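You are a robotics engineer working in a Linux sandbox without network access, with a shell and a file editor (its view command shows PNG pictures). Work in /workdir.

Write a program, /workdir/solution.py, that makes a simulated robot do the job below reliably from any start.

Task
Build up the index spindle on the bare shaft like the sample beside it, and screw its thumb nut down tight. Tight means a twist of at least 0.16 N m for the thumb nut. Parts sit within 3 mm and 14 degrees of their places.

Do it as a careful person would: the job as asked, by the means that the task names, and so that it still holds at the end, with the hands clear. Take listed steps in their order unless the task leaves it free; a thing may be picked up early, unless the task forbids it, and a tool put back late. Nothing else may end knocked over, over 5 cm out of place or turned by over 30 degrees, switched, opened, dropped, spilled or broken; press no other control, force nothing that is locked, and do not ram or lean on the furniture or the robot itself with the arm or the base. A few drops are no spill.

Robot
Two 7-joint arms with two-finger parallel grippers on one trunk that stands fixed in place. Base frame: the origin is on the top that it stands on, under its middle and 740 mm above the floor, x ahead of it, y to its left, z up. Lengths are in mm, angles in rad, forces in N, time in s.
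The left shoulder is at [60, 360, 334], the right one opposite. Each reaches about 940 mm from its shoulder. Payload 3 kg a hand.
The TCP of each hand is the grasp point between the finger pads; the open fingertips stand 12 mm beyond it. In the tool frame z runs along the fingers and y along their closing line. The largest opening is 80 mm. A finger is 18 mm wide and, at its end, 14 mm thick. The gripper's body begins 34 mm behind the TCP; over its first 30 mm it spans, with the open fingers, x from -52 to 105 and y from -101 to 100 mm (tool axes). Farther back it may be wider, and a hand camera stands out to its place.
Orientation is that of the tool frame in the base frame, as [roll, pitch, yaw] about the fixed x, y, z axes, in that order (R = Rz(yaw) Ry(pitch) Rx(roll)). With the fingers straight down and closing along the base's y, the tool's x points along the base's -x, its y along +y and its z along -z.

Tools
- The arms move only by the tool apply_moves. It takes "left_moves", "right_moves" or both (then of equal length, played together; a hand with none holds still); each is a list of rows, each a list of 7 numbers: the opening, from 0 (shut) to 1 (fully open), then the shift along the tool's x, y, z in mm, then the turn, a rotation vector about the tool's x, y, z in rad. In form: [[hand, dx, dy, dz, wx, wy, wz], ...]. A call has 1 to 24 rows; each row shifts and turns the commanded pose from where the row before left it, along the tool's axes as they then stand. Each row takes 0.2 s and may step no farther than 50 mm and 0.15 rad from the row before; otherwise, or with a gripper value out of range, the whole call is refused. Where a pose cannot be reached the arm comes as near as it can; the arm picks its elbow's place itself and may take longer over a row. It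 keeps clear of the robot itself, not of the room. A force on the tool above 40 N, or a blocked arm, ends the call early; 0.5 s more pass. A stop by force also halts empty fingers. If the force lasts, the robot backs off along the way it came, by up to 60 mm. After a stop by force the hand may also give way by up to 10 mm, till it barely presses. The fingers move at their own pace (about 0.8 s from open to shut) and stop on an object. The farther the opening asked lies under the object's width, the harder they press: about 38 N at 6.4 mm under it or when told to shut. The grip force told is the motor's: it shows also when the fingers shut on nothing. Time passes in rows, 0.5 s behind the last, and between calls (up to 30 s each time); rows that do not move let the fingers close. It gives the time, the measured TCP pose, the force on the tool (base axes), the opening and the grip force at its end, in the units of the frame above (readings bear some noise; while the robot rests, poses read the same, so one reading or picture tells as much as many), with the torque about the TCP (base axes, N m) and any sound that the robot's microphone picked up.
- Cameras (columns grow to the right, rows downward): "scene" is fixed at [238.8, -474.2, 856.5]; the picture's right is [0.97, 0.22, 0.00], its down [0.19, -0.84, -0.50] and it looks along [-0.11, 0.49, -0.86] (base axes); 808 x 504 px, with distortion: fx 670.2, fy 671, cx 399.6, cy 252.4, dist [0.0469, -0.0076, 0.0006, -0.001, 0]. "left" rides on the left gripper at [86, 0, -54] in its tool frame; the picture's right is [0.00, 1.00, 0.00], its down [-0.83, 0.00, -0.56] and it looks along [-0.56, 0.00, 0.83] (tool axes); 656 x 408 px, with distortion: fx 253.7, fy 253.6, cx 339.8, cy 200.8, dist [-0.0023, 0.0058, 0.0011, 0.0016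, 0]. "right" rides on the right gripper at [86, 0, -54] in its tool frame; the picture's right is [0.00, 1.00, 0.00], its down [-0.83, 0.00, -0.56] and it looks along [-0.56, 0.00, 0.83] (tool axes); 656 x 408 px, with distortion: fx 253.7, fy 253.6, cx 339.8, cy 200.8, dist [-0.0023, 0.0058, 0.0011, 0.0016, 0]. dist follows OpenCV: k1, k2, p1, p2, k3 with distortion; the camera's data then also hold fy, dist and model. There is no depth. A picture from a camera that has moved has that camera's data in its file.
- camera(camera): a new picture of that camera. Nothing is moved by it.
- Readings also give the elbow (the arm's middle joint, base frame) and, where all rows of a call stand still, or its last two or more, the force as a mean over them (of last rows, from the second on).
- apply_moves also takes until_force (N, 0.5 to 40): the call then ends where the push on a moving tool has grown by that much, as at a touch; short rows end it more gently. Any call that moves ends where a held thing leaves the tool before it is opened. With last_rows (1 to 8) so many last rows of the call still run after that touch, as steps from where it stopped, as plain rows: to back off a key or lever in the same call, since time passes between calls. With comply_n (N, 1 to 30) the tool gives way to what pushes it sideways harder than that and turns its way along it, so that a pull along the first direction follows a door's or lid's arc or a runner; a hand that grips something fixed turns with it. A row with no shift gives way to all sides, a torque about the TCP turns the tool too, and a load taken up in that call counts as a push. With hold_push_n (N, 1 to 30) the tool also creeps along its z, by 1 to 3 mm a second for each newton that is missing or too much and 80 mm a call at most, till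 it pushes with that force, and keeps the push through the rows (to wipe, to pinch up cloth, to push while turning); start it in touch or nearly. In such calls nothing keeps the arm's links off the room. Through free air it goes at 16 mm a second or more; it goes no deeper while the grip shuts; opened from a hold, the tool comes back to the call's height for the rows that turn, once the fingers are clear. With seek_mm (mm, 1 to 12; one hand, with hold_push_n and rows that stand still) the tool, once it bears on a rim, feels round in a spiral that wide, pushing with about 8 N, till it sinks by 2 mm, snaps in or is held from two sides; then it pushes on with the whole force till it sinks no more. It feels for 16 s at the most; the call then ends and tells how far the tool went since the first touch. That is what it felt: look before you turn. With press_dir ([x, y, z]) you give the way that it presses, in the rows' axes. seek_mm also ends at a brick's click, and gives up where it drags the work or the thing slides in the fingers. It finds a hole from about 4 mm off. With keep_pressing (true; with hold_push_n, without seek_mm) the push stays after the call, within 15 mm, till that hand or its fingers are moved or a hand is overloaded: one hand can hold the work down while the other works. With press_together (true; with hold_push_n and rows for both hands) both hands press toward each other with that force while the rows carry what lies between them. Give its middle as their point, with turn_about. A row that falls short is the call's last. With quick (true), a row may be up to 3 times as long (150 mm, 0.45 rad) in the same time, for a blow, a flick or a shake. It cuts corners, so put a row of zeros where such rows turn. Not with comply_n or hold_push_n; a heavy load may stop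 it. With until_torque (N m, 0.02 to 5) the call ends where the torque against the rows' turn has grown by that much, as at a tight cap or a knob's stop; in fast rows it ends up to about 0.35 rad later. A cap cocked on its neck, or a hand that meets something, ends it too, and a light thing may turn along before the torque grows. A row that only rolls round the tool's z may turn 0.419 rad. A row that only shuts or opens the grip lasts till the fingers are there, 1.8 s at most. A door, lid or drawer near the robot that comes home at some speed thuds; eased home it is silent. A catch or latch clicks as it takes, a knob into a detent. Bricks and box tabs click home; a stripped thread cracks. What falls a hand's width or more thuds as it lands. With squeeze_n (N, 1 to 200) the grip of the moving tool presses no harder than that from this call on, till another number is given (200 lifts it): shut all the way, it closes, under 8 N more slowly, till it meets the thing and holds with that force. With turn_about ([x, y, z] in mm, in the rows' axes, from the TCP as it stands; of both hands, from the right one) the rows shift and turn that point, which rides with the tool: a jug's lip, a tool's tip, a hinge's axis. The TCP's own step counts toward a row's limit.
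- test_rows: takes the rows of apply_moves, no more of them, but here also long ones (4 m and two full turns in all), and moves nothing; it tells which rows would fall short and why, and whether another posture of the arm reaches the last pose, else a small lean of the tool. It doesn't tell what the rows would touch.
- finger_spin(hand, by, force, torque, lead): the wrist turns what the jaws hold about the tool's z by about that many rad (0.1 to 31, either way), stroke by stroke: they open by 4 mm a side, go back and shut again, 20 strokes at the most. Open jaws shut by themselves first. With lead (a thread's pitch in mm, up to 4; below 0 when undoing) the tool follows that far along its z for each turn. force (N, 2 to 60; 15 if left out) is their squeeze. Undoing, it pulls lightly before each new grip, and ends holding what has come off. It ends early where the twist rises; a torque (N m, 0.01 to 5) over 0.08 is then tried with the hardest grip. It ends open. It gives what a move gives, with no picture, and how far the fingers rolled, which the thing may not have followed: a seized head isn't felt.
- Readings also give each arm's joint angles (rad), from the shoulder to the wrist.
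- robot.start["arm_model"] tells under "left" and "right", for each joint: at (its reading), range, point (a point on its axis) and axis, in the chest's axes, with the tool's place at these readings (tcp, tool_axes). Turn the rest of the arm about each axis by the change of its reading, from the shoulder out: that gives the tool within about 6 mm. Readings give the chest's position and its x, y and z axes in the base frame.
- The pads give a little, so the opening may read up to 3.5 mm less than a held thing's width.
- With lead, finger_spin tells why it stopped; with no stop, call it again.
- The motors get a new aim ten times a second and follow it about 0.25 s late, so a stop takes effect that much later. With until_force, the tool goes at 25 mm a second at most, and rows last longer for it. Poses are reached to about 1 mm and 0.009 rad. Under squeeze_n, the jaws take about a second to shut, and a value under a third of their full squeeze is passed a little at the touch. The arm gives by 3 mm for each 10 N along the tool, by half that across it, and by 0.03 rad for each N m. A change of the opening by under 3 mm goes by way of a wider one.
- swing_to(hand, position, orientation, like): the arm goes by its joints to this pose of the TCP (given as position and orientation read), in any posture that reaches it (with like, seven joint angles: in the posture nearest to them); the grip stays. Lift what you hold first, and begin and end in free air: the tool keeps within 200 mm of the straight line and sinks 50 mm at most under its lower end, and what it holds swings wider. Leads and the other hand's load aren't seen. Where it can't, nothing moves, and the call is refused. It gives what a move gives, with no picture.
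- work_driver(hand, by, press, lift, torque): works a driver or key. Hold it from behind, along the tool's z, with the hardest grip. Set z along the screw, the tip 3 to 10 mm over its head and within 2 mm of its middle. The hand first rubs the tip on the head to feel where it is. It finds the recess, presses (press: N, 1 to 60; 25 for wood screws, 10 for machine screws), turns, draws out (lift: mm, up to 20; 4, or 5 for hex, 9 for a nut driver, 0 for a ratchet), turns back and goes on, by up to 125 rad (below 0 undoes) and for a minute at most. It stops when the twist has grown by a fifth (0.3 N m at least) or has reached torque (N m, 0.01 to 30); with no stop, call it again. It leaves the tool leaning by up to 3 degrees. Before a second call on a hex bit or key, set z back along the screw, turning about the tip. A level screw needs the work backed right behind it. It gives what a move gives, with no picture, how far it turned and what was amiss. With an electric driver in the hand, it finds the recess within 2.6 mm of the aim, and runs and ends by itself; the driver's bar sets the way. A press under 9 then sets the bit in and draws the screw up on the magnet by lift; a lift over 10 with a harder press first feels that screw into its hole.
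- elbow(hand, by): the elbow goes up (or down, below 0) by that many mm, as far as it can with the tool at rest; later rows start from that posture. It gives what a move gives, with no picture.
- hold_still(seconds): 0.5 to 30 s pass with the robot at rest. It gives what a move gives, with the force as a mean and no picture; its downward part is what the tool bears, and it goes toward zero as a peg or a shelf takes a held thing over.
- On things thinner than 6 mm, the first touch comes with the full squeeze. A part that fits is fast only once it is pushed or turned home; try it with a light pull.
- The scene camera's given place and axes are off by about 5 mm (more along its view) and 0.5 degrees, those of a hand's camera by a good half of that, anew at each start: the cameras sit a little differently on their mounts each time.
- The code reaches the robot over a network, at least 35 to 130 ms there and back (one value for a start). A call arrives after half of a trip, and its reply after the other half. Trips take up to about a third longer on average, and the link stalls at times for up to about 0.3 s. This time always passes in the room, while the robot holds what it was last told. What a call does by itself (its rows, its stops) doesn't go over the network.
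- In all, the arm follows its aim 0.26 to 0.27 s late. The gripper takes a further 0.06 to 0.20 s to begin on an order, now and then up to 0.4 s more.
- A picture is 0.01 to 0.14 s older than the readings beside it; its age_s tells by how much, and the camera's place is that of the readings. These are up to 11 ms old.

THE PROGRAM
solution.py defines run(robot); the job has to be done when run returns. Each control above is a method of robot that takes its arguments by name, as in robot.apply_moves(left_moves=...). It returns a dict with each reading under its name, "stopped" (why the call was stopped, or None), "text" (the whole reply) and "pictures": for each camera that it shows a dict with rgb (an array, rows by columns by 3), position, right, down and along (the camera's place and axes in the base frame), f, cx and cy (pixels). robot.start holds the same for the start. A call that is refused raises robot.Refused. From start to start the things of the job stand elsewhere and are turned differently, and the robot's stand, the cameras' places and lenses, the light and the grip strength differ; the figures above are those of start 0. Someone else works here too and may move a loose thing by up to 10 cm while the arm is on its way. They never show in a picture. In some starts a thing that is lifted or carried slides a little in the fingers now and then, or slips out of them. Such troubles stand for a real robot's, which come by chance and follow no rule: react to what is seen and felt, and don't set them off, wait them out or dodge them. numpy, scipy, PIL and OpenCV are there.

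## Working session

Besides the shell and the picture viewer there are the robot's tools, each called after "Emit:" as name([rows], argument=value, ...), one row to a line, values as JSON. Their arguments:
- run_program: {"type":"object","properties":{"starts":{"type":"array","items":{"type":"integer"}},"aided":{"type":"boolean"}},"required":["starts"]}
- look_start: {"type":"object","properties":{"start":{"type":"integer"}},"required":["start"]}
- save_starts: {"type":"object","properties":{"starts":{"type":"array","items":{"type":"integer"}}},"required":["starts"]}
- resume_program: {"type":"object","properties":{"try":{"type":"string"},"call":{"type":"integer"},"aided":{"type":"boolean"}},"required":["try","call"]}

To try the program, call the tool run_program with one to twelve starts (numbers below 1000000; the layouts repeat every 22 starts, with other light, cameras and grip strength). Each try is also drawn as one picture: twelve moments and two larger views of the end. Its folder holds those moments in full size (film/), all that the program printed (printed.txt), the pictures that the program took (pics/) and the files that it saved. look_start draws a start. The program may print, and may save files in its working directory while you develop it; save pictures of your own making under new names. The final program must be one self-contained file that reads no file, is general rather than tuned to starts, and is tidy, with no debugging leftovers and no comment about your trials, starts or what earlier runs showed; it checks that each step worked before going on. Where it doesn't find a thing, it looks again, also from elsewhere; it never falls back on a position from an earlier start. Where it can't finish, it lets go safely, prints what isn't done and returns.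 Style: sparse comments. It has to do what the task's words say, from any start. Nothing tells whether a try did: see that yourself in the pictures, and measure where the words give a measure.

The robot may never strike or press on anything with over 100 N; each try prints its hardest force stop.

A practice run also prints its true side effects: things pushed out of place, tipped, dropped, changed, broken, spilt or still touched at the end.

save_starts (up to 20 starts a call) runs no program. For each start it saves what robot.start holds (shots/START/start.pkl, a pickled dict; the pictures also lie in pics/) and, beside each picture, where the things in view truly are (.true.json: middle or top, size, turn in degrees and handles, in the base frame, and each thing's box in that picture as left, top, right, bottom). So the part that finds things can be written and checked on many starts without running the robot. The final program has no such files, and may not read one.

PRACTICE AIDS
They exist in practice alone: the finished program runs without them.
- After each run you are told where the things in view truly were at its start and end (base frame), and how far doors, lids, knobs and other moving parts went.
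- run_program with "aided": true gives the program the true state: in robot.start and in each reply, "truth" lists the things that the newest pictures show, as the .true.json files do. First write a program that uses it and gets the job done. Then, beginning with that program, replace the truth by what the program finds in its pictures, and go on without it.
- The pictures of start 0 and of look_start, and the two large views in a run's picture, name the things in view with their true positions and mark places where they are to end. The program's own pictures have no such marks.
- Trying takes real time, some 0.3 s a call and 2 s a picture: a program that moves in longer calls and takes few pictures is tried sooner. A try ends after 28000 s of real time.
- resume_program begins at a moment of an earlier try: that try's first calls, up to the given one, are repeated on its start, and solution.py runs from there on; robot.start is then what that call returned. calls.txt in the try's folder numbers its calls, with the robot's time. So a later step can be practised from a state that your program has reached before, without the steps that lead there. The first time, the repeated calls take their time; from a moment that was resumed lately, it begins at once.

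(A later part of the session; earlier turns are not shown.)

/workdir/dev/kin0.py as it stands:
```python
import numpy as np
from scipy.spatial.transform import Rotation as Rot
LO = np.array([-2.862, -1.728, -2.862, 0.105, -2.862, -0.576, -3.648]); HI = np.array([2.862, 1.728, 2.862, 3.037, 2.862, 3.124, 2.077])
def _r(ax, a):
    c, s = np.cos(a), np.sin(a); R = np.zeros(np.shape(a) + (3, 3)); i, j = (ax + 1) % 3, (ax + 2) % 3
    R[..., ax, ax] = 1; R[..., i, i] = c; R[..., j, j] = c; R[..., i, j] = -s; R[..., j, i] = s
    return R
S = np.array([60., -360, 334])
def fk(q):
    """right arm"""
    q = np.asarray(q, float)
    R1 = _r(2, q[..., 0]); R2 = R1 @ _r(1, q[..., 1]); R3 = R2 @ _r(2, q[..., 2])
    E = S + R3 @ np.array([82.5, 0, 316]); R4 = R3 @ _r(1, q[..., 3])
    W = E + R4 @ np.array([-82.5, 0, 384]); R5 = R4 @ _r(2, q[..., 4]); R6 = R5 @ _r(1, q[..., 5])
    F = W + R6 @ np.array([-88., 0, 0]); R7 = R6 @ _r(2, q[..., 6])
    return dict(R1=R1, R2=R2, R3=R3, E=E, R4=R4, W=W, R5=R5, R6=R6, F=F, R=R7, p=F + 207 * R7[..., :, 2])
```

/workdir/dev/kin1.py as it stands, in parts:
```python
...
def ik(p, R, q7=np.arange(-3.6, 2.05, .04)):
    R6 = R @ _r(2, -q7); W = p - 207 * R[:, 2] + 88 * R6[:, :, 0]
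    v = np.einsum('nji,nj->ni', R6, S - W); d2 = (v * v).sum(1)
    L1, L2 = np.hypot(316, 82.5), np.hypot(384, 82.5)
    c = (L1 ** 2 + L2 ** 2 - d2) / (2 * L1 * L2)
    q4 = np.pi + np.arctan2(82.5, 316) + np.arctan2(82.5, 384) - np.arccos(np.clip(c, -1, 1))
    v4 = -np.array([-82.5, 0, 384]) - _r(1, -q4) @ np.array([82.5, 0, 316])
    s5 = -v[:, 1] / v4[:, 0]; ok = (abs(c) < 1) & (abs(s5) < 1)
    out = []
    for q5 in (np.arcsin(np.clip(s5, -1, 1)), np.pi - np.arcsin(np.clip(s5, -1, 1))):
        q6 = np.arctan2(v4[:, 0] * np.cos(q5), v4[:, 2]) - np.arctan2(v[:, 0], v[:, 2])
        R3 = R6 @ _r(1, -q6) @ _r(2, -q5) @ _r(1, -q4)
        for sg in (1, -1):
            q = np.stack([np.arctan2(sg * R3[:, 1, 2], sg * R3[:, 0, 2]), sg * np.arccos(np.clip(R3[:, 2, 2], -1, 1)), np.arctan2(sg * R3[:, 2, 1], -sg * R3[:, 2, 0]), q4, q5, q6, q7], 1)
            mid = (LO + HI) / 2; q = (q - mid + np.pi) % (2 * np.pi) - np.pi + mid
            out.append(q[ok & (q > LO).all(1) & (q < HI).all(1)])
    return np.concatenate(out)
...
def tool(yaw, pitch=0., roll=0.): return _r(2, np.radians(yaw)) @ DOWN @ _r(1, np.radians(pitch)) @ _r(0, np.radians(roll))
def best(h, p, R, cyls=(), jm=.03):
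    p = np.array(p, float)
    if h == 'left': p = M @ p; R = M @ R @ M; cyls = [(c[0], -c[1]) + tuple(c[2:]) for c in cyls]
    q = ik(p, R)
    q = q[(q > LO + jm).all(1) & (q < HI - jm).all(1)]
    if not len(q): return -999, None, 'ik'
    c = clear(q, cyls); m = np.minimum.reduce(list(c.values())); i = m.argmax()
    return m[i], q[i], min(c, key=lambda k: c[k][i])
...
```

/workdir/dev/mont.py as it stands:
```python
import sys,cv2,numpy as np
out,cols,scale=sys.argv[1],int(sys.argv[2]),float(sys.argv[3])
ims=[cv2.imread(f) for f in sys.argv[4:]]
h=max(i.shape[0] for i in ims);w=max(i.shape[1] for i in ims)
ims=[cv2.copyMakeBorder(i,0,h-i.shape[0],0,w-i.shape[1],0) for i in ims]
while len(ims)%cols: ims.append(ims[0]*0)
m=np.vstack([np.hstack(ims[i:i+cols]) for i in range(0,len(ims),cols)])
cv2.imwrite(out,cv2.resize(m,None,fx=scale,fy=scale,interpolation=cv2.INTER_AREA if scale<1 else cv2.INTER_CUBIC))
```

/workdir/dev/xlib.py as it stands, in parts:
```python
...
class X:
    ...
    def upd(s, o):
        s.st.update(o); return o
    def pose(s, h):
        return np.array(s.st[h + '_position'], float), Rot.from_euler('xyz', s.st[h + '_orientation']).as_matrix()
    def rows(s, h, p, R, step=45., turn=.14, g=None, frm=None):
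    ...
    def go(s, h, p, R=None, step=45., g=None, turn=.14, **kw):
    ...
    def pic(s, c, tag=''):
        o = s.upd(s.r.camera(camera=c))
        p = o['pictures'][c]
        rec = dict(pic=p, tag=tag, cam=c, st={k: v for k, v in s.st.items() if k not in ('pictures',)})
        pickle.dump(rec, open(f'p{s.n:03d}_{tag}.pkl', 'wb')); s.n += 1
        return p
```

```bash
cd /workdir/dev; python -c "
from kin1 import *
np.set_printoptions(suppress=True, precision=2, linewidth=200)
for p,y in [((57,-216,16),-90),((56,228,16),90),((-2,-85,16),90),((68,67,16),-120),((-2,205,16),90),((130,-229,16),-90),((155,100,130),-90),((155,100,130),0),((155,0,90),0),((155,0,90),90),((155,0,90),180)]:
  for h in ('left','right'):
    b,q,k=best(h,p,tool(y))
    if q is not None:
      f=fk(q); m=M if h=='left' else np.eye(3); print(p,y,h,round(b),k,q,m@f['E'],m@f['W'])
"
cat > e3.py <<'EOF'
def run(robot):
    x = X(robot)
    x.go('left', [300, 330, 330])
    x.go('right', [280, -100, 200])
    for p, y in [([60, 0, 200], 0), ([60, 0, 200], 180), ([120, 0, 200], 0), ([100, 0, 200], 0), ([155, 0, 60], 90), ([100, -60, 20], 0), ([57, -216, 16], -90), ([500, 0, 200], 0), ([250, 0, -50], 0)]:
        print(p, y, robot.test_rows(right_moves=x.rows('right', p, tool(y), step=600, turn=3.2))['text'])
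    x.go('right', [300, -150, 220], tool(0))
    x.go('left', [300, 200, 300], tool(-90, -45))
    x.pic('left', 'a')
    x.go('right', [300, -150, 220], tool(-90))
    x.pic('left', 'b')
    x.go('right', [300, -150, 220], tool(90))
    x.pic('left', 'c')
    x.go('left', [300, 150, 220], tool(0))
    x.go('right', [300, -200, 300], tool(90, -45))
    x.pic('right', 'd')
    x.go('left', [300, 150, 220], tool(-90))
    x.pic('right', 'e')
    x.go('left', [300, 150, 220], tool(90))
    x.pic('right', 'f')
EOF
cat xlib.py e3.py > ../solution.py
```

```text
(57, -216, 16) -90 left 0 other [ 0.77  0.89  0.78  2.   -1.01  0.7   0.64] [221.5  121.72 488.28] [ 109.55 -145.42  223.  ]
(57, -216, 16) -90 right 34 own [ 1.26  0.3   0.1   2.93 -2.79  0.08 -0.56] [ 103.77 -194.54  612.16] [ 103.74 -141.44  223.  ]
(56, 228, 16) 90 left 22 own [ 0.95  0.29  0.26  2.99 -2.63  0.15 -0.88] [140.18 211.2  613.45] [123.83 171.93 223.  ]
(56, 228, 16) 90 right -7 other [ 1.26  0.69  0.29  2.02 -0.4   0.49  0.28] [ 117.32 -102.71  526.82] [ 80.32 143.43 223.  ]
(-2, -85, 16) 90 left -24 pole [-2.72 -1.03 -2.05  2.38 -1.48  0.87 -2.08] [295.52 175.2  464.55] [ 74.84 -42.1  223.  ]
(-2, -85, 16) 90 right 9 plate [-1.23 -0.32  2.78  2.91 -1.   -0.13  1.  ] [  28.81 -187.41  609.5 ] [  72.05 -132.55  223.  ]
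(68, 67, 16) -120 left 3 plate [ 1.84  0.47 -0.52  2.6  -2.07 -0.26  1.36] [ 44.39 150.68 584.21] [151.73  39.92 223.  ]
(68, 67, 16) -120 right 3 plate [ 1.37  0.7   0.26  1.99  2.79 -0.49  0.84] [ 91.35 -96.33 524.16] [ 40.62 150.63 223.  ]
(-2, 205, 16) 90 left 46 own [ 1.19  0.31  0.33  2.95 -2.36  0.14 -0.84] [ 98.96 192.18 611.46] [ 63.53 146.26 223.  ]
(-2, 205, 16) 90 right 18 other [ 2.47  0.85 -0.75  2.03  0.98  0.67 -0.52] [-122.09 -142.87  496.35] [-45.73 128.63 223.  ]
(130, -229, 16) -90 left 3 other [ 1.08  0.72  0.35  1.99 -0.48  0.51  0.2 ] [160.55 112.2  521.48] [ 147.48 -142.75  223.  ]
(130, -229, 16) -90 right 22 own [-1.27 -0.3   2.8   2.98  2.46  0.16  0.64] [  37.04 -190.7   612.34] [  77.45 -158.42  223.  ]
(155, 100, 130) -90 left 71 plate [ 0.25  0.19  1.08  2.58  2.79 -0.5  -3.08] [136.67 265.32 637.02] [149.58  12.17 337.  ]
(155, 100, 130) -90 right 71 plate [-0.02  0.65  1.32  2.43 -0.97  0.8  -2.68] [ 270.07 -284.02  572.25] [194.19  21.21 337.  ]
(155, 100, 130) 0 left 77 plate [ 2.29  0.23 -1.2   2.59 -2.7  -0.51 -2.44] [ 51.72 233.79 635.11] [222.22  43.2  337.  ]
(155, 100, 130) 0 right 74 pole [-0.02  0.67  1.32  2.43 -0.98  0.81  2.04] [ 273.26 -285.01  569.7 ] [194.79  21.51 337.  ]
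(155, 0, 90) 0 left 11 plate [ 1.77  0.07 -0.43  2.81  0.1   0.27  1.24] [ 74.91 259.26 644.31] [126.42  83.23 297.  ]
(155, 0, 90) 0 right 11 plate [ 1.77  0.07 -0.43  2.81  0.1   0.27  1.24] [  74.91 -259.26  644.31] [126.42 -83.23 297.  ]
(155, 0, 90) 90 left 12 plate [ 1.05  0.06  0.25  2.81 -0.06  0.27 -3.36] [ 91.76 263.66 644.44] [135.93  85.91 297.  ]
(155, 0, 90) 90 right 12 plate [-1.06 -0.08  2.42  2.8   0.2   0.28 -0.4 ] [  64.32 -256.63  643.77] [120.73 -81.05 297.  ]
(155, 0, 90) 180 left 63 plate [-0.18  0.4   1.29  2.73 -0.95  0.48 -1.16] [215.86 308.01 616.25] [190.14  80.68 297.  ]
(155, 0, 90) 180 right 63 plate [ 0.97  0.43  0.44  2.24  2.78 -0.53  1.68] [ 145.08 -174.9   589.27] [145.41  87.48 297.  ]
```

Emit:
run_program(starts=[0])

```text
start 0: the program ran to its end; ended at 23 s after 25 calls; force stops 0; side effects: none; picture: runs/006_start0/film.png
truly, at the start (base frame, mm): toothed pulley middle [57.0, -216.0, 10.0], turned -58.0 degrees; slotted disc middle [145.0, -199.0, 7.0], turned -67.0 degrees; shaft spacer middle [285.0, 166.0, 7.0], turned 31.0 degrees; sensor flag middle [96.0, 197.0, 7.0], turned 161.0 degrees; thumb nut middle [199.0, 137.0, 7.0], turned 13.0 degrees; spindle base middle [155.0, 0.0, 56.0], turned -90.0 degrees
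truly, at the end (base frame, mm): toothed pulley middle [57.0, -216.0, 10.0], turned -58.0 degrees; slotted disc middle [145.0, -199.0, 7.0], turned -67.0 degrees; sensor flag middle [96.0, 197.0, 7.0], turned 161.0 degrees; spindle base middle [155.0, 0.0, 56.0], turned -90.0 degrees
go left [300 330 330] -> [300.  328.9 330.1] rot err [-0.23 -0.11 -0.  ] F [0.3, 0.0, 0.0] w 80.1 stop None t 1.6
go right [ 280 -100  200] -> [ 279.3 -100.7  201. ] rot err [0. 0. 0.] F [-0.4, -0.1, 0.4] w 80.1 stop None t 3.3
[60, 0, 200] 0 right hand would fall short: row 1 (row 1: the arm would meet the robot's body; short by 35.0 mm and 0.0 rad; no clear posture reaches the last pose from here; it does with the tool turned by [-0.367, 0.367, 0.0] rad about the base axes)
[60, 0, 200] 180 every row is in reach
[120, 0, 200] 0 every row is in reach
[100, 0, 200] 0 every row is in reach
[155, 0, 60] 90 every row is in reach
[100, -60, 20] 0 every row is in reach
[57, -216, 16] -90 right hand would fall short: row 1 (row 1: joint 4 at its end (1 is at the shoulder); short by 198.0 mm and 0.995 rad; no clear posture reaches the last pose from here; it does with the tool turned by [-0.262, 0.0, 0.0] rad about the base axes)
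[500, 0, 200] 0 every row is in reach
[250, 0, -50] 0 every row is in reach
go right [ 300 -150  220] -> [ 301.  -149.9  219.4] rot err [0.09 0.   0.03] F [0.3, 0.0, -0.4] w 80.1 stop None t 4.8
go left [300 200 300] -> [299.8 200.3 300.7] rot err [ 0.19 -0.23  0.12] F [1.0, 0.3, 0.7] w 80.1 stop None t 8.3
go right [ 300 -150  220] -> [ 299.8 -149.9  220.4] rot err [-0.17  0.21 -0.1 ] F [-0.3, -0.3, -0.1] w 80.1 stop None t 11.3
go right [ 300 -150  220] -> [ 298.9 -150.3  219.4] rot err [  0.11  -0.04 139.9 ] F [0.5, -0.8, -0.1] w 80.1 stop None t 13.2
go left [300 150 220] -> [300.1 194.1 289.7] rot err [-30.71 -30.45 -74.17] F [0.7, 0.3, 0.2] w 80.1 stop None t 14.5
go right [ 300 -200  300] -> [ 298.8 -150.2  219.7] rot err [-19.55 -54.29 130.83] F [-0.2, 1.0, 0.6] w 80.1 stop None t 15.3
go left [300 150 220] -> [299.9 149.7 220.4] rot err [-0.    0.09  0.53] F [-0.5, -0.3, -0.1] w 80.1 stop None t 17.1
go left [300 150 220] -> [299.8 149.7 220.6] rot err [ 0.23 -0.09 -0.41] F [0.3, -0.5, 0.0] w 80.1 stop None t 22.5
```

```bash
cd /workdir/runs/006_start0/pics; ls *.png | tr '\n' ' '; python /workdir/dev/mont.py /workdir/pics/a.png 2 1 $(ls *.png | grep -v ^000 | sed -n '1p;2p;5p;6p')
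```

```text
000_left.png 000_right.png 000_scene.png 015_left.png 017_left.png 019_left.png 023_right.png 025_right.png 028_right.png 
```

View /workdir/pics/a.png

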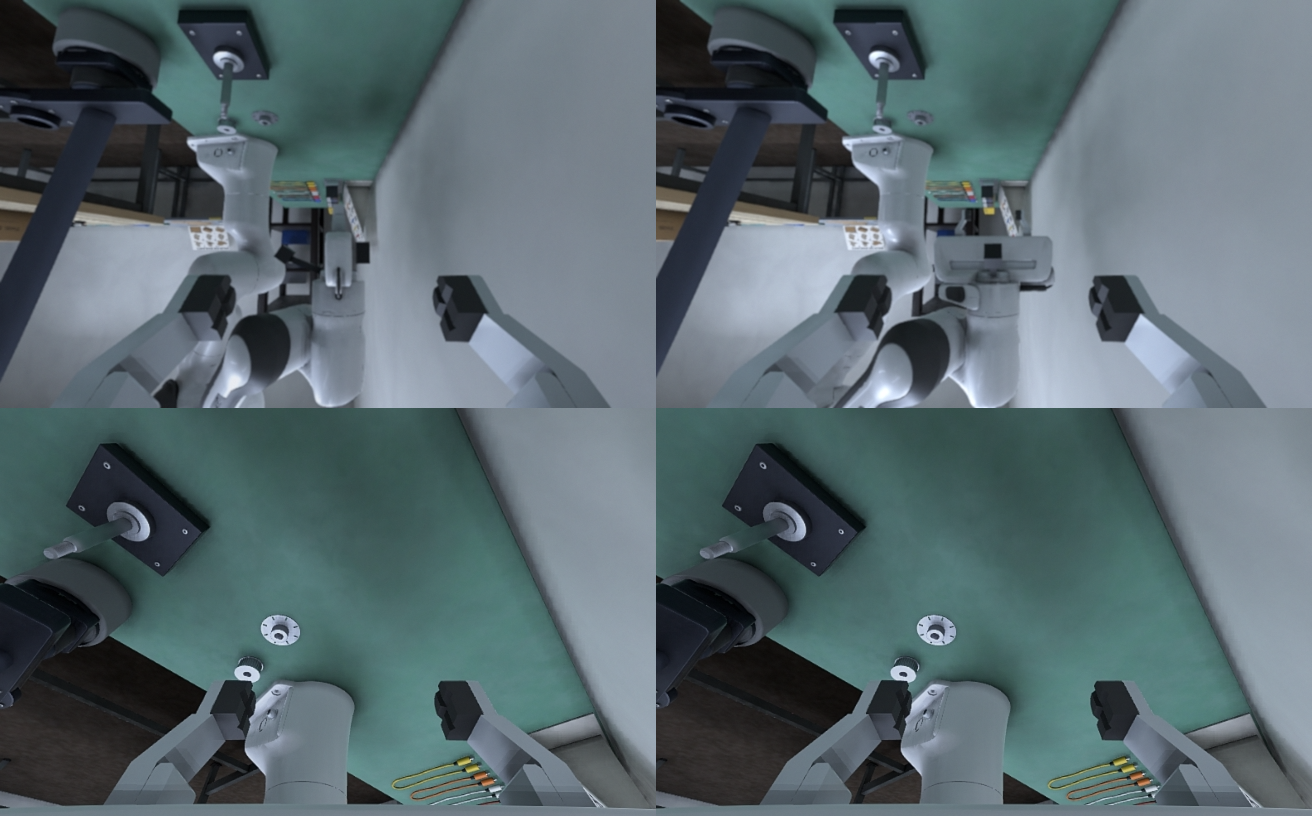

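```bash
cd /workdir/dev; cat > e4.py <<'EOF'
def run(robot):
    x = X(robot)
    def J(h): return np.array(x.st[h + '_joint angles'])
    def sw(h, q):
        f = fk(q); p, R = f['p'], f['R']
        if h == 'left': p = M @ p; R = M @ R @ M
        t0 = x.st['time_s']; q0 = J(h)
        try:
            o = x.upd(robot.swing_to(hand=h, position=p.tolist(), orientation=Rot.from_matrix(R).as_euler('xyz').tolist(), like=list(map(float, q))))
            print('swing', h, np.array(q), 'dqmax %.2f' % abs(q - q0).max(), 'dt %.1f' % (o['time_s'] - t0), 'dq', J(h) - q, 'dp', x.pose(h)[0] - p, o['stopped'])
            return o
        except robot.Refused as e: print('refused', h, np.array(q), e)
    def chain(h, q, step=.7):
        q0 = J(h); n = int(np.ceil(abs(q - q0).max() / step))
        for i in range(1, n + 1): o = sw(h, q0 + (q - q0) * i / n)
        return o
    park = np.array([-1.57, 0, 0, 1.9, 0, 1.24, 0])
    mid = np.array([.3, -.7, 0, 2.3, 0, 1.54, .3])
    sw('left', mid); o = sw('left', np.array([-1.57, -.4, 0, 2.1, 0, 1.44, 0])); print(o['text'] if o else '')
    sw('left', park)
    x.pic('left', 'park'); x.pic('scene', 'park')
    q = ik(np.array([57., -216, 120]), tool(-90)); like = np.array([1.26, .3, .1, 2.93, -2.79, .08, -.56])
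    q = q[abs(q - like).sum(1).argmin()]; print(q)
    q2 = ik(np.array([150., -150, 220]), tool(-90)); q2 = q2[abs(q2 - q).sum(1).argmin()]
    sw('right', mid)
    chain('right', q2); sw('right', q)
    x.pic('scene', 'flip')
    for z in (100, 80, 60, 40):
        x.go('right', [57, -216, z], tool(-90), step=10); print(J('right'))
    x.pic('right', 'flip'); x.pic('scene', 'flip')
    x.go('right', [57, -216, 120], tool(-90), step=10); print(J('right'))
    o = x.upd(robot.hold_still(seconds=3)); print(J('right'))
    sw('right', q2); chain('right', mid); sw('right', park)
    x.pic('right', 'park')
    sw('left', mid)
    b, q, k = best('left', [155, 0, 140], tool(180)); print(b, q, k)
    q = ik(np.array([155., 0, 140]), tool(0)); print(q[::6])
    x.go('left', [300, 100, 250], tool(0)); print(J('left'))
    x.go('left', [155, 0, 200], tool(0)); print(J('left'))
    x.go('left', [120, -130, 200], tool(-40)); print(J('left'))
    x.go('left', [57, -216, 120], tool(-90)); print(J('left'))
    x.go('left', [57, -216, 40], tool(-90)); print(J('left'))
    x.pic('scene', 'cross')
EOF
(cat xlib.py kin0.py; sed -n '3,/^if __name__/p' kin1.py | head -n -1; cat e4.py) > ../solution.py
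```

```text
(no output)
```

Emit:
run_program(starts=[0], aided=true)

```text
start 0: the program crashed; ended at 4 s after 5 calls; force stops 2, the hardest at 42 N; side effects: none; picture: runs/007_start0/film.png
truly, at the start (base frame, mm): toothed pulley middle [57.0, -216.0, 10.0], turned -58.0 degrees; slotted disc middle [145.0, -199.0, 7.0], turned -67.0 degrees; shaft spacer middle [285.0, 166.0, 7.0], turned 31.0 degrees; sensor flag middle [96.0, 197.0, 7.0], turned 161.0 degrees; thumb nut middle [199.0, 137.0, 7.0], turned 13.0 degrees; spindle base middle [155.0, 0.0, 56.0], turned -90.0 degrees
truly, at the end (base frame, mm): toothed pulley middle [57.0, -216.0, 10.0], turned -58.0 degrees; slotted disc middle [145.0, -199.0, 7.0], turned -67.0 degrees; shaft spacer middle [285.0, 166.0, 7.0], turned 31.0 degrees; sensor flag middle [96.0, 197.0, 7.0], turned 161.0 degrees; thumb nut middle [199.0, 137.0, 7.0], turned 13.0 degrees; spindle base middle [155.0, 0.0, 56.0], turned -90.0 degrees
swing left [ 0.3  -0.7   0.    2.3   0.    1.54  0.3 ] dqmax 0.70 dt 1.7 dq [-0.01 -0.    0.01  0.    0.01  0.   -0.01] dp [-0.28  0.13 -0.23] None
swing left [-1.57 -0.4   0.    2.1   0.    1.44  0.  ] dqmax 1.86 dt 1.4 dq [ 1.72 -0.28  0.01  0.19  0.    0.1   0.27] dp [ 335.96 -484.09   11.04] stopped (left hand): the force on the tool passed its limit at 40 N (the readings are from after the stop); the commanded pose is now the measured one
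time_s: 3.1
left_position: [396.3, 308.6, 493.7]
left_orientation: [3.14, 0.0, -3.027]
left_ft_force: [0.2, 0.4, 0.8]
left_torque: [-0.01, 0.0, -0.02]
left_grip_width: 80.1
left_finger_force: 0.1
left_joint angles: [0.147, -0.679, 0.005, 2.285, 0.002, 1.536, 0.265]
left_elbow: [-75.2, 380.6, 632.5]
right_position: [391.4, -124.7, 350.6]
right_orientation: [3.141, 0.0, -3.141]
right_ft_force: [-0.3, -0.1, -0.2]
right_torque: [-0.02, 0.0, 0.02]
right_grip_width: 80.1
right_finger_force: 0.1
right_joint angles: [0.429, -0.454, 0.173, 2.478, 0.084, 1.114, 0.548]
right_elbow: [-4.1, -372.4, 657.1]
chest position: [0.2, 0.1, 334.0]
chest axes: [[1.0, 0.0, 0.0], [0.0, 1.0, 0.0], [0.0, 0.0, 1.0]]
stops so far: 1, the hardest at 40 N
stopped (left hand): the force on the tool passed its limit at 40 N (the readings are from after the stop); the commanded pose is now the measured one
swing left [-1.57  0.    0.    1.9   0.    1.24  0.  ] dqmax 1.72 dt 1.1 dq [ 1.69 -0.69  0.02  0.4  -0.01  0.28  0.25] dp [ 336.95 -607.48   96.53] stopped (left hand): the force on the tool passed its limit at 42 N (the readings are from after the stop); the commanded pose is now the measured one
[ 0.98 -0.22  0.47  2.99 -2.86 -0.36 -0.4 ]
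Traceback (most recent call last):
  File "solution.py", line 140, in run
    q2 = ik(np.array([150., -150, 220]), tool(-90)); q2 = q2[abs(q2 - q).sum(1).argmin()]
                                                             ~~~~~~~~~~~~~~~~~~~~~~~~~^^
ValueError: attempt to get argmin of an empty sequence
```

```bash
cd /workdir/dev
cat > s_kin.py <<'EOF'
"""Builds the index spindle like its sample and tightens the thumb nut."""
import cv2
import numpy as np
from scipy import ndimage
from scipy.optimize import least_squares
from scipy.spatial.transform import Rotation

# ---------------------------------------------------------------- arm model

HANDS = ("left", "right")
OTHER = {"left": "right", "right": "left"}
SIDE = {"left": 1.0, "right": -1.0}
SHOULDER = {h: np.array([60.0, 360.0 * SIDE[h], 334.0]) for h in HANDS}
SIGN = {"left": np.array([-1.0, 1, -1, 1, -1, 1, -1]), "right": np.ones(7)}
Q_LO = np.array([-2.862, -1.728, -2.862, 0.105, -2.862, -0.576, -3.648])
Q_HI = np.array([2.862, 1.728, 2.862, 3.037, 2.862, 3.124, 2.077])
LEVER = np.array([500.0, 550, 400, 500, 220, 240, 110])
UPPER = np.array([82.5, 0, 316])
FORE = np.array([-82.5, 0, 384])
WRIST_OFFSET, TOOL_LENGTH = 88.0, 207.0
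CAMERA_AT = np.array([86.0, 0, -54])
UP = np.array([0.0, 0, 1])


def rot(axis, angle):
    c, s = np.cos(angle), np.sin(angle)
    i, j = (axis + 1) % 3, (axis + 2) % 3
    R = np.zeros(np.shape(angle) + (3, 3))
    R[..., axis, axis] = 1
    R[..., i, i] = R[..., j, j] = c
    R[..., i, j], R[..., j, i] = -s, s
    return R


def wrap(angle):
    return (angle + np.pi) % (2 * np.pi) - np.pi


def rotvec(R):
    return Rotation.from_matrix(R).as_rotvec()


def turned(vector):
    return Rotation.from_rotvec(vector).as_matrix()


def tool_axes(yaw, pitch=0.0):
    """Fingers down, the camera looking toward `yaw`; a positive pitch raises the camera."""
    return rot(2, yaw) @ np.diag([-1.0, 1, -1]) @ rot(1, pitch)


def forward(hand, q):
    """Axes and origins of the links; the last of each is the tool's."""
    a = np.asarray(q, float) * SIGN[hand]
    R = [rot(2, a[..., 0])]
    for j in range(1, 7):
        R.append(R[-1] @ rot(1 if j % 2 else 2, a[..., j]))
    shoulder = np.broadcast_to(SHOULDER[hand], a.shape[:-1] + (3,))
    elbow = shoulder + R[2] @ UPPER
    wrist = elbow + R[3] @ FORE
    flange = wrist - WRIST_OFFSET * R[5][..., 0]
    return R, [shoulder, shoulder, elbow, elbow, wrist, flange, flange + TOOL_LENGTH * R[6][..., 2]]


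def tool_pose(hand, q):
    R, at = forward(hand, q)
    return at[6], R[6]


def limit_room(q):
    return np.minimum(q - Q_LO, Q_HI - q).min(-1)


def postures(hand, p, R, step=0.05):
    """All joint solutions for a tool pose, sampled along the last joint."""
    q7 = np.arange(Q_LO[6], Q_HI[6], step) * SIGN[hand][6]
    R6 = R @ rot(2, -q7)
    wrist = p - TOOL_LENGTH * R[:, 2] + WRIST_OFFSET * R6[:, :, 0]
    v = np.einsum("nji,nj->ni", R6, SHOULDER[hand] - wrist)
    a, b = np.linalg.norm(UPPER), np.linalg.norm(FORE)
    c = (a * a + b * b - (v * v).sum(1)) / (2 * a * b)
    q4 = np.pi + np.arcsin(UPPER[0] / a) - np.arcsin(FORE[0] / b) - np.arccos(np.clip(c, -1, 1))
    u = -FORE - rot(1, -q4) @ UPPER
    sine = -v[:, 1] / u[:, 0]
    real = (abs(c) < 1) & (abs(sine) < 1)
    first = np.arcsin(np.clip(sine, -1, 1))
    middle, found = (Q_LO + Q_HI) / 2, []
    for q5 in (first, np.pi - first):
        q6 = np.arctan2(u[:, 0] * np.cos(q5), u[:, 2]) - np.arctan2(v[:, 0], v[:, 2])
        R3 = R6 @ rot(1, -q6) @ rot(2, -q5) @ rot(1, -q4)
        for s in (1, -1):
            q1 = np.arctan2(s * R3[:, 1, 2], s * R3[:, 0, 2])
            q2 = s * np.arccos(np.clip(R3[:, 2, 2], -1, 1))
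            q3 = np.arctan2(s * R3[:, 2, 1], -s * R3[:, 2, 0])
            q = wrap(np.stack([q1, q2, q3, q4, q5, q6, q7], 1) * SIGN[hand] - middle) + middle
            found.append(q[real & (limit_room(q) > 0)])
    return np.concatenate(found)


def follow(hand, q, p, R, rounds=4):
    """The joints after a short tool move to (p, R) with the least joint motion."""
    q = np.array(q, float)
    for _ in range(rounds):
        axes, at = forward(hand, q)
        w = np.stack([axes[j][..., 1 if j % 2 else 2] * SIGN[hand][j] for j in range(7)], -2)
        pivots = np.stack([at[j] for j in (0, 0, 0, 2, 4, 4, 5)], -2)
        J = np.concatenate([np.cross(w, at[6][..., None, :] - pivots) / 300, w], -1)
        spin = 0.5 * np.cross(np.swapaxes(axes[6], -1, -2), np.swapaxes(R, -1, -2)).sum(-2)
        error = np.concatenate([(p - at[6]) / 300, spin], -1)
        gram = np.swapaxes(J, -1, -2) @ J + 1e-4 * np.eye(6)
        q = q + (J @ np.linalg.solve(gram, error[..., None]))[..., 0]
    return q


# ---------------------------------------------------------------- clearance and paths

def ball_row(a, b, n, radius):
    return [[*c, radius] for c in np.linspace(a, b, n)]


LINK_BALLS = [np.array(b, float) for b in (
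    [[0, -75, 0, 56], [0, -45, -70, 56], [0, 0, 0, 58]],
    [[0, 75, 0, 56], [0, 45, 70, 56]] + ball_row([0, 0, 120], [0, 0, 240], 3, 58),
    ball_row([0, -57, 0], [0, 57, 0], 3, 57) + [[-50, 35, -45, 57]],
    [[-50, -35, 45, 57]] + ball_row([-82.5, 0, 90], [-82.5, 0, 180], 3, 57),
    [[0, 40, -160, 45], [0, 72, -115, 35], [0, 85, -65, 34], [0, 78, 0, 53], [0, 15, 0, 52]],
    [[0, 0, -35, 50], [45, 0, -15, 50], [88, -8, 0, 50], [0, 0, 25, 48]],
    [[0, 0, -128, 46], [45, -45, -128, 26], [45, 45, -128, 26], [-36, 0, -54, 26],
     [90, 0, -60, 20], [66, 0, -80, 11], [44, 0, -96, 12]]
    + ball_row([0, -72, -88], [0, 72, -88], 6, 33) + ball_row([0, -82, -55], [0, 82, -55], 10, 22))]
RADII = np.concatenate([b[:, 3] for b in LINK_BALLS] + [[15, 15, 10, 10]])
LINK = np.concatenate([[j] * len(b) for j, b in enumerate(LINK_BALLS)] + [[7] * 4])
ON_HAND = LINK >= 6


def hand_balls(opening):
    y = opening / 2
    return np.vstack([LINK_BALLS[6][:, :3], [[0, y + 12, -20], [0, -y - 12, -20], [0, y + 7, 2], [0, -y - 7, 2]]])


def arm_balls(hand, q, opening):
    R, at = forward(hand, np.atleast_2d(q))
    local = [b[:, :3] for b in LINK_BALLS[:6]] + [hand_balls(opening)]
    return np.concatenate([at[j][:, None] + b @ R[j].transpose(0, 2, 1) for j, b in enumerate(local)], 1)


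def to_cylinder(c, x, y, radius, top):
    side, above = np.hypot(c[..., 0] - x, c[..., 1] - y) - radius, c[..., 2] - top
    return np.hypot(np.maximum(side, 0), np.maximum(above, 0)) + np.minimum(np.maximum(side, above), 0)


def to_box(c, low, high):
    d = np.maximum(low - c, c - np.array(high))
    return np.linalg.norm(np.maximum(d, 0), axis=-1) + np.minimum(d.max(-1), 0)


def between_balls(a, ra, b, rb):
    square = (a * a).sum(-1)[..., None] + (b * b).sum(-1)[..., None, :] - 2 * a @ np.swapaxes(b, -1, -2)
    return (np.sqrt(np.maximum(square, 0)) - ra[:, None] - rb).min((-1, -2))


class Space:
    """What one arm has to keep clear of: the room, the robot and upright cylinders (x, y, radius, top)."""

    def __init__(self, hand, other_q, wall, cylinders, opening=80.0, load=None):
        self.hand, self.wall, self.cylinders, self.opening, self.load = hand, wall, cylinders, opening, load
        self.other = arm_balls(OTHER[hand], other_q, 80.0)[0]

    def surroundings(self, c):
        d = [self.wall - c[..., 0], to_cylinder(c, 0, 0, 20, 2000), to_cylinder(c, 0, 0, 51, 60),
             to_box(c, [-105, -29, 60], [72, 29, 111]), c[..., 0] + 400,
             np.maximum(540 - abs(c[..., 1]), c[..., 2] - 330), 950 - abs(c[..., 1])]
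        for x, y, _ in SHOULDER.values():
            d += [to_cylinder(c, x - 4, y, 76, 75), to_box(c, [x - 155, y - 95, -50], [x + 30, y + 95, 16]),
                  to_box(c, [x - 140, y - 80, -50], [x + 20, y + 80, 75])]
        x, y, z = SHOULDER[OTHER[self.hand]]
        d.append(to_cylinder(c, x, y, 58, z))
        return np.minimum.reduce(d + [to_cylinder(c, *cylinder) for cylinder in self.cylinders])

    def hand_room(self, p, R):
        c = p[..., None, :] + hand_balls(self.opening) @ np.swapaxes(R, -1, -2)
        floor = np.where(LINK[ON_HAND] < 7, c[..., 2], np.inf)
        return (np.minimum(self.surroundings(c), floor) - RADII[ON_HAND]).min(-1)

    def room(self, q):
        """The least distance to anything; the upper links count 12 mm thicker than they are."""
        c = arm_balls(self.hand, q, self.opening)
        d = np.minimum(self.surroundings(c), np.where(LINK < 7, c[..., 2], np.inf)) - RADII - 12.0 * ~ON_HAND
        near, far = LINK <= 1, LINK >= 4
        x, y, z = SHOULDER[self.hand]
        return np.minimum.reduce([
            d[:, LINK >= 1].min(1),
            (to_cylinder(c[:, far], x, y, 58, z) - RADII[far]).min(1),
            between_balls(c[:, far], RADII[far], c[:, near], RADII[near]),
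            between_balls(c[:, LINK >= 1], RADII[LINK >= 1], self.other, RADII) - 15])

    def travel_room(self, q):
        """As room, with the tool well above the bench and a load kept over it, hanging down."""
        p, R = tool_pose(self.hand, np.atleast_2d(q))
        d = [self.room(q), p[:, 2] - 45, 400 * limit_room(np.atleast_2d(q)) + 10]
        if self.load:
            d += [self.surroundings(p + 8 * R[:, :, 2]) - self.load, 300 - p[:, 2], p[:, 0] + 30,
                  330 - abs(p[:, 1]), 200 * (-R[:, 2, 2] - 0.7)]
        return np.minimum.reduce(d)


def joint_distance(a, b):
    return np.linalg.norm((a - b) * LEVER, axis=-1)


def plan_path(space, start, goal, rng, margin=22.0, effort=500):
    """Joint waypoints from start to goal (two growing trees, then shortcuts), or None."""
    ends = np.array([start, goal])
    at_ends = space.travel_room(ends) - 2

    def free_part(a, b):
        q = np.linspace(a, b, int(joint_distance(a, b) / 14) + 2)[1:]
        need = np.minimum(margin, (at_ends + 0.06 * joint_distance(q[:, None], ends)).min(1))
        bad = np.flatnonzero(space.travel_room(q) < need)
        return (b, True) if not len(bad) else (q[bad[0] - 3] if bad[0] >= 5 else None, False)

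    def sample():
        if rng.random() < 0.5:
            p = rng.uniform([100, -300, 150], [380, 300, 290 if space.load else 520])
            q = postures(space.hand, p, tool_axes(rng.uniform(-np.pi, np.pi)), 0.15)
            if len(q):
                return q[np.argmin(joint_distance(q, ends[rng.integers(2)]) + rng.uniform(0, 900, len(q)))]
        q = start + rng.random() * (goal - start) + rng.normal(size=7) * rng.uniform(0.1, 0.8)
        return np.clip(q, Q_LO + 0.05, Q_HI - 0.05)

    def grow(tree, target):
        nearest = min(tree, key=lambda branch: joint_distance(branch[-1], target))
        q, arrived = free_part(nearest[-1], target)
        if q is not None:
            tree.append(nearest + [q])
        return q, arrived

    if free_part(start, goal)[1]:
        return [start, goal]
    trees = [[start]], [[goal]]
    for n in range(effort):
        q, _ = grow(trees[n % 2], sample())
        if q is not None and grow(trees[1 - n % 2], q)[1]:
            path = trees[0][-1] + trees[1][-1][-2::-1]
            break
    else:
        return None
    for _ in range(40):
        if len(path) < 3:
            break
        i, j = sorted(rng.choice(len(path) - 1, 2, replace=False))
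        a, b = (path[k] + rng.random() * (path[k + 1] - path[k]) for k in (i, j))
        if free_part(a, b)[1]:
            path = path[:i + 1] + [a, b] + path[j + 1:]
    short = [path.pop(0)]
    while path:
        k = next((k for k in range(len(path) - 1, 0, -1) if free_part(short[-1], path[k])[1]), 0)
        short.append(path[k])
        path = path[k + 1:]
    return short

EOF
cat > x2.py <<'EOF'
import pickle, time
np.set_printoptions(suppress=True, precision=2, linewidth=200)
RNG = np.random.default_rng(0)
D = np.radians
class X:
    def __init__(s, robot):
        s.r = robot; s.st = dict(robot.start); s.g = {'left': 1., 'right': 1.}; s.n = 0; s.cyl = []; s.load = None; s.cmd = {}
        for h in HANDS: s.cmd[h] = s.pose(h)
    def upd(s, o):
        s.st.update(o); return o
    def J(s, h): return np.array(s.st[h + '_joint angles'])
    def pose(s, h):
        return np.array(s.st[h + '_position'], float), Rotation.from_euler('xyz', s.st[h + '_orientation']).as_matrix()
    def space(s, h): return Space(h, s.J(OTHER[h]), 448., s.cyl, s.g[h] * 80, s.load)
    def sw(s, h, q):
        t = time.process_time(); path = plan_path(s.space(h), s.J(h), np.array(q, float), RNG)
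        print('plan', h, np.array(q), None if path is None else len(path), '%.1fs' % (time.process_time() - t))
        for a, b in zip(path, path[1:]):
            n = int(np.ceil(joint_distance(a, b) / 500))
            for i in range(1, n + 1):
                q = a + (b - a) * i / n; p, R = tool_pose(h, q); t0 = s.st['time_s']; q0 = s.J(h)
                o = s.upd(s.r.swing_to(hand=h, position=p.tolist(), orientation=Rotation.from_matrix(R).as_euler('xyz').tolist(), like=q.tolist()))
                s.cmd[h] = p, R
                if abs(s.J(h) - q).max() > .03 or o['stopped']: print('  swing dqmax %.2f' % abs(q - q0).max(), 'dt %.1f' % (o['time_s'] - t0), 'dq', s.J(h) - q, 'dp', s.pose(h)[0] - p, o['stopped'])
    def best(s, h, p, R, like=None, w=.02):
        q = postures(h, np.array(p, float), R); sp = s.space(h)
        sc = np.minimum(sp.room(q), 30) + 100 * np.minimum(limit_room(q), .3) - w * joint_distance(q, s.J(h) if like is None else like)
        return q[sc.argmax()]
    def rows(s, h, p, R, step=45., turn=.14, frm=None):
        p0, R0 = frm or s.cmd[h]
        w = rotvec(R0.T @ R); p = np.array(p, float)
        n = max(1, int(np.ceil(max(np.linalg.norm(p - p0) / step, np.linalg.norm(w) / turn))))
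        return [[float(s.g[h])] + ((R0 @ turned(w * i / n)).T @ (p - p0) / n).tolist() + (w / n).tolist() for i in range(n)]
    def go(s, h, p, R=None, step=45., g=None, turn=.14, frm=None, **kw):
        if g is not None: s.g[h] = g
        if R is None: R = s.cmd[h][1]
        p = np.array(p, float); rows = s.rows(h, p, R, step, turn, frm); q0 = s.J(h); p0, R0 = s.pose(h)
        for i in range(0, len(rows), 24):
            o = s.upd(s.r.apply_moves(**{h + '_moves': rows[i:i + 24]}, **kw))
            if o['stopped']: break
        q, Q = s.pose(h); s.cmd[h] = (q, Q) if o['stopped'] else (p, R)
        pred = q0
        for t in np.linspace(0, 1, 8)[1:]: pred = follow(h, pred, p0 + t * (q - p0), R0 @ turned(t * rotvec(R0.T @ Q)))
        print('go', h[0], p, 'err', q - p, np.degrees(rotvec(Q @ R.T)), 'F', o[h + '_ft_force'], 'T', o[h + '_torque'], 'w', o[h + '_grip_width'], 'stop', o['stopped'], 't', o['time_s'], 'dq', s.J(h) - pred if abs(s.J(h) - pred).max() > .02 else '')
        return o
    def pic(s, c, tag=''):
        o = s.upd(s.r.camera(camera=c))
        p = o['pictures'][c]
        pickle.dump(dict(pic=p, tag=tag, cam=c, st={k: v for k, v in s.st.items() if k not in ('pictures',)}), open(f'p{s.n:03d}_{tag}.pkl', 'wb')); s.n += 1
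        return p
    def truth(s, n): return next((t for t in s.st.get('truth', []) if n in t['name']), None)
PARK = np.array([-1.57, 0, 0, 1.75, 0, 1.39, 0])
EOF
cat > e4.py <<'EOF'
def run(robot):
    x = X(robot); x.cyl = [(155, 0, 8, 112), (155, 0, 64, 22), (265, 255, 64, 22), (265, 255, 30, 112)]
    x.sw('left', x.best('left', [250, 300, 450], tool_axes(D(90), D(-50)))); x.pic('left', 'roomL')
    x.sw('right', x.best('right', [250, -300, 450], tool_axes(D(-90), D(-50)))); x.pic('right', 'roomR')
    x.sw('left', PARK); x.pic('left', 'park'); x.pic('scene', 'park')
    R = tool_axes(D(-90))
    q = x.best('right', [57, -216, 20], R, w=0); print(q)
    for z in range(30, 80, 10): q = follow('right', q, np.array([57., -216, z]), R)
    print(q, x.space('right').room(q))
    x.sw('right', q); x.pic('scene', 'flip'); x.pic('right', 'flip')
    for z in (60, 50, 30, 50, 70):
        x.go('right', [57, -216, z], R, step=10); print(x.J('right'))
    o = x.upd(robot.hold_still(seconds=3)); print(x.J('right'))
    x.sw('right', PARK); x.pic('right', 'park')
    x.sw('left', x.best('left', [57, -216, 100], R)); print(x.J('left'))
    for z in (60, 30, 100):
        x.go('left', [57, -216, z], R, step=20); print(x.J('left'))
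    x.pic('scene', 'cross')
    for y in (0, 90, 180, -90):
        R = tool_axes(D(y)); x.sw('left', x.best('left', [155, 0, 150], R))
        for z in (120, 88, 150): x.go('left', [155, 0, z], R, step=10); print(x.J('left'))
        x.pic('left', 'shaft')
EOF
cat s_kin.py x2.py e4.py > ../solution.py
```

```text
(no output)
```

Emit:
run_program(starts=[0], aided=true)

```text
start 0: the program crashed; ended at 20 s after 15 calls; force stops 0; side effects: none; picture: runs/008_start0/film.png
truly, at the start (base frame, mm): toothed pulley middle [57.0, -216.0, 10.0], turned -58.0 degrees; slotted disc middle [145.0, -199.0, 7.0], turned -67.0 degrees; shaft spacer middle [285.0, 166.0, 7.0], turned 31.0 degrees; sensor flag middle [96.0, 197.0, 7.0], turned 161.0 degrees; thumb nut middle [199.0, 137.0, 7.0], turned 13.0 degrees; spindle base middle [155.0, 0.0, 56.0], turned -90.0 degrees
truly, at the end (base frame, mm): toothed pulley middle [57.0, -216.0, 10.0], turned -58.0 degrees; slotted disc middle [145.0, -199.0, 7.0], turned -67.0 degrees; shaft spacer middle [285.0, 166.0, 7.0], turned 31.0 degrees; sensor flag middle [96.0, 197.0, 7.0], turned 161.0 degrees; thumb nut middle [199.0, 137.0, 7.0], turned 13.0 degrees; spindle base middle [155.0, 0.0, 56.0], turned -90.0 degrees
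plan left [-0.04 -1.13  0.66  2.61 -0.27  1.77  1.75] 2 0.0s
plan right [-0.04 -1.13  0.66  2.61 -0.27  1.77  1.75] 2 0.0s
plan left [-1.57  0.    0.    1.75  0.    1.39  0.  ] 4 0.4s
  swing dqmax 0.57 dt 2.3 dq [ 0.04 -0.   -0.03  0.   -0.01 -0.    0.01] dp [ 0.21 -0.93 -0.16] None
  swing dqmax 0.57 dt 2.4 dq [ 0.08 -0.   -0.08  0.    0.   -0.    0.  ] dp [ 1.05 -0.69  0.33] None
[ 1.94  0.28 -0.1   2.94  2.76  0.07  0.65]
[ 0.96  0.05  0.78  2.97  2.86 -0.14  0.45] [12.76]
plan right [ 0.96  0.05  0.78  2.97  2.86 -0.14  0.45] 3 0.6s
Traceback (most recent call last):
  File "solution.py", line 323, in run
    x.sw('right', q); x.pic('scene', 'flip'); x.pic('right', 'flip')
    ~~~~^^^^^^^^^^^^
  File "solution.py", line 283, in sw
    o = s.upd(s.r.swing_to(hand=h, position=p.tolist(), orientation=Rotation.from_matrix(R).as_euler('xyz').tolist(), like=q.tolist()))
              ~~~~~~~~~~~~^^^^^^^^^^^^^^^^^^^^^^^^^^^^^^^^^^^^^^^^^^^^^^^^^^^^^^^^^^^^^^^^^^^^^^^^^^^^^^^^^^^^^^^^^^^^^^^^^^^^^^^^^^^^
Refused: it found no way there; nothing moved
```

```bash
cd /workdir/runs/008_start0/pics; cat ../calls.txt | tr '\n' ';'; python /workdir/dev/mont.py /workdir/pics/a.png 2 0.9 $(ls *.png | grep -v ^000 )
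```

```text
1 1.7 s swing_to;2 3.4 s swing_to;3 3.4 s camera;4 5.0 s swing_to;5 6.6 s swing_to;6 6.7 s camera;7 8.5 s swing_to;8 10.1 s swing_to;9 12.4 s swing_to;10 14.8 s swing_to;11 14.8 s camera;12 14.9 s camera;13 17.9 s swing_to;14 20.3 s swing_to;
```

View /workdir/pics/a.png

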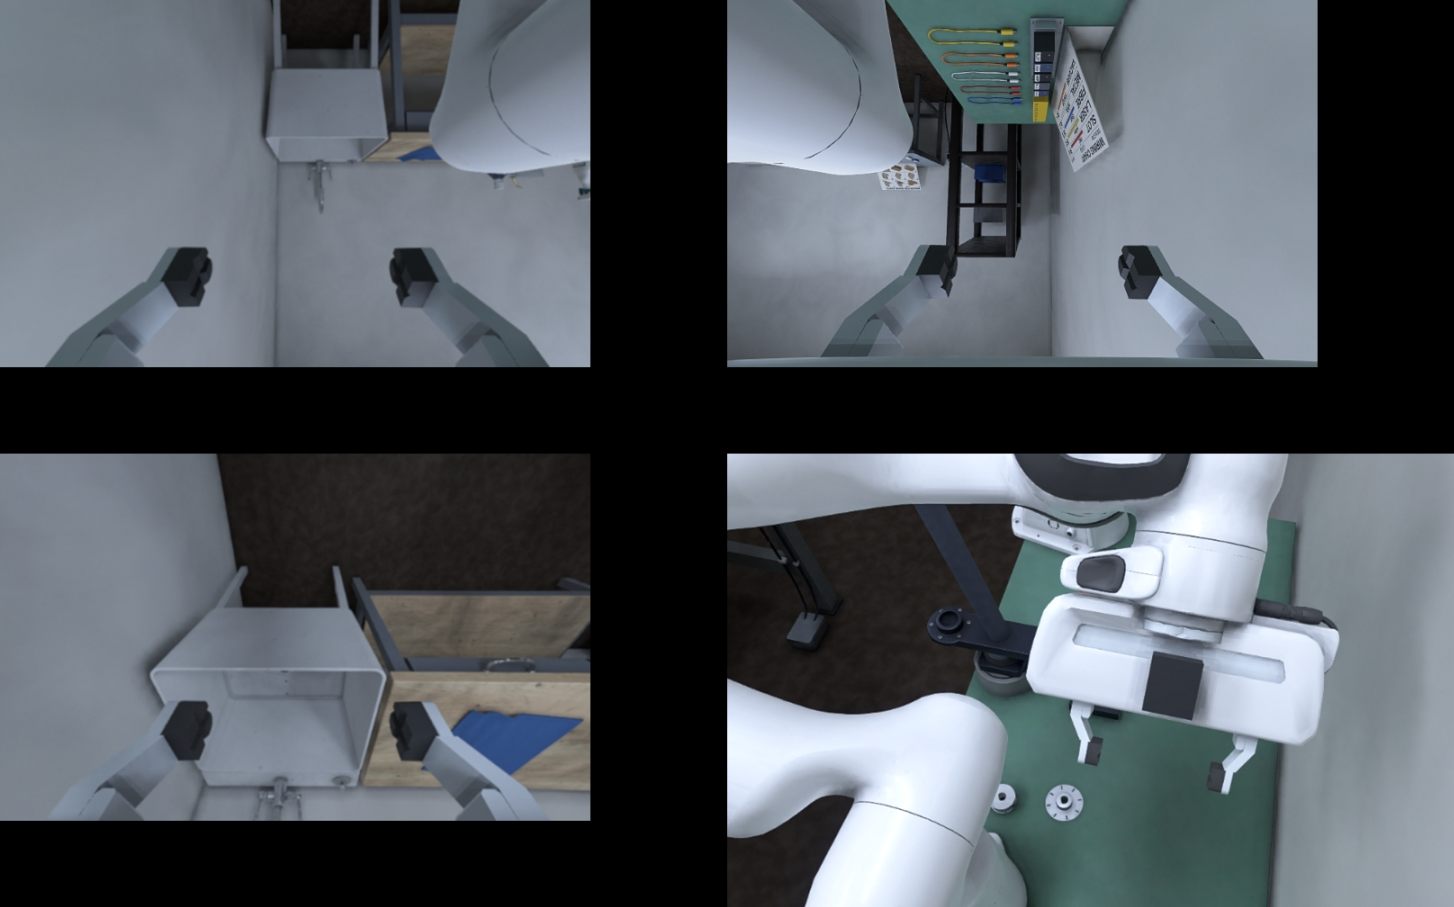

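```bash
cd /workdir/dev; python - <<'EOF'
s=open('x2.py').read()
s=s.replace("""                o = s.upd(s.r.swing_to(hand=h, position=p.tolist(), orientation=Rotation.from_matrix(R).as_euler('xyz').tolist(), like=q.tolist()))
""","""                try: o = s.upd(s.r.swing_to(hand=h, position=p.tolist(), orientation=Rotation.from_matrix(R).as_euler('xyz').tolist(), like=q.tolist()))
                except s.r.Refused as e:
                    print('  REFUSED', q0, '->', q, p, s.space(h).room(q), e); return False
""").replace("""s.pose(h)[0] - p, o['stopped'])
""","""s.pose(h)[0] - p, o['stopped'])
        return True
""").replace("        for a, b in zip(path, path[1:]):","        if path is None: return False\n        for a, b in zip(path, path[1:]):").replace("joint_distance(a, b) / 500","joint_distance(a, b) / s.chunk").replace("s.cmd = {}","s.cmd = {}; s.chunk = 500")
open('x2.py','w').write(s)
EOF
cat > e4.py <<'EOF'
def run(robot):
    x = X(robot); x.cyl = [(155, 0, 8, 112), (155, 0, 64, 22), (265, 255, 64, 22), (265, 255, 30, 112)]
    x.sw('left', PARK); x.sw('right', PARK)
    R = tool_axes(D(-90))
    x.sw('left', x.best('left', [57, -216, 100], R)); print(x.J('left'))
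    for z in (60, 30, 100):
        x.go('left', [57, -216, z], R, step=20); print(x.J('left'))
    x.pic('scene', 'cross')
    for y in (0, 90, 180, -90):
        R = tool_axes(D(y)); x.sw('left', x.best('left', [155, 0, 150], R))
        for z in (120, 88, 150): x.go('left', [155, 0, z], R, step=10); print(x.J('left'))
        x.pic('left', 'shaft')
    x.sw('left', PARK)
    x.chunk = 150
    R = tool_axes(D(-90))
    for like in ([1.26, .3, .1, 2.93, -2.79, .08, -.56], [1.94, .28, -.1, 2.94, 2.76, .07, .65]):
        q = x.best('right', [57, -216, 50], R, like=np.array(like), w=.05); print(q)
        if x.sw('right', q):
            x.pic('scene', 'flip'); x.pic('right', 'flip')
            for z in (40, 30, 50, 70):
                x.go('right', [57, -216, z], R, step=10); print(x.J('right'))
            o = x.upd(robot.hold_still(seconds=3)); print(x.J('right'))
EOF
cat s_kin.py x2.py e4.py > ../solution.py
```

```text
(no output)
```

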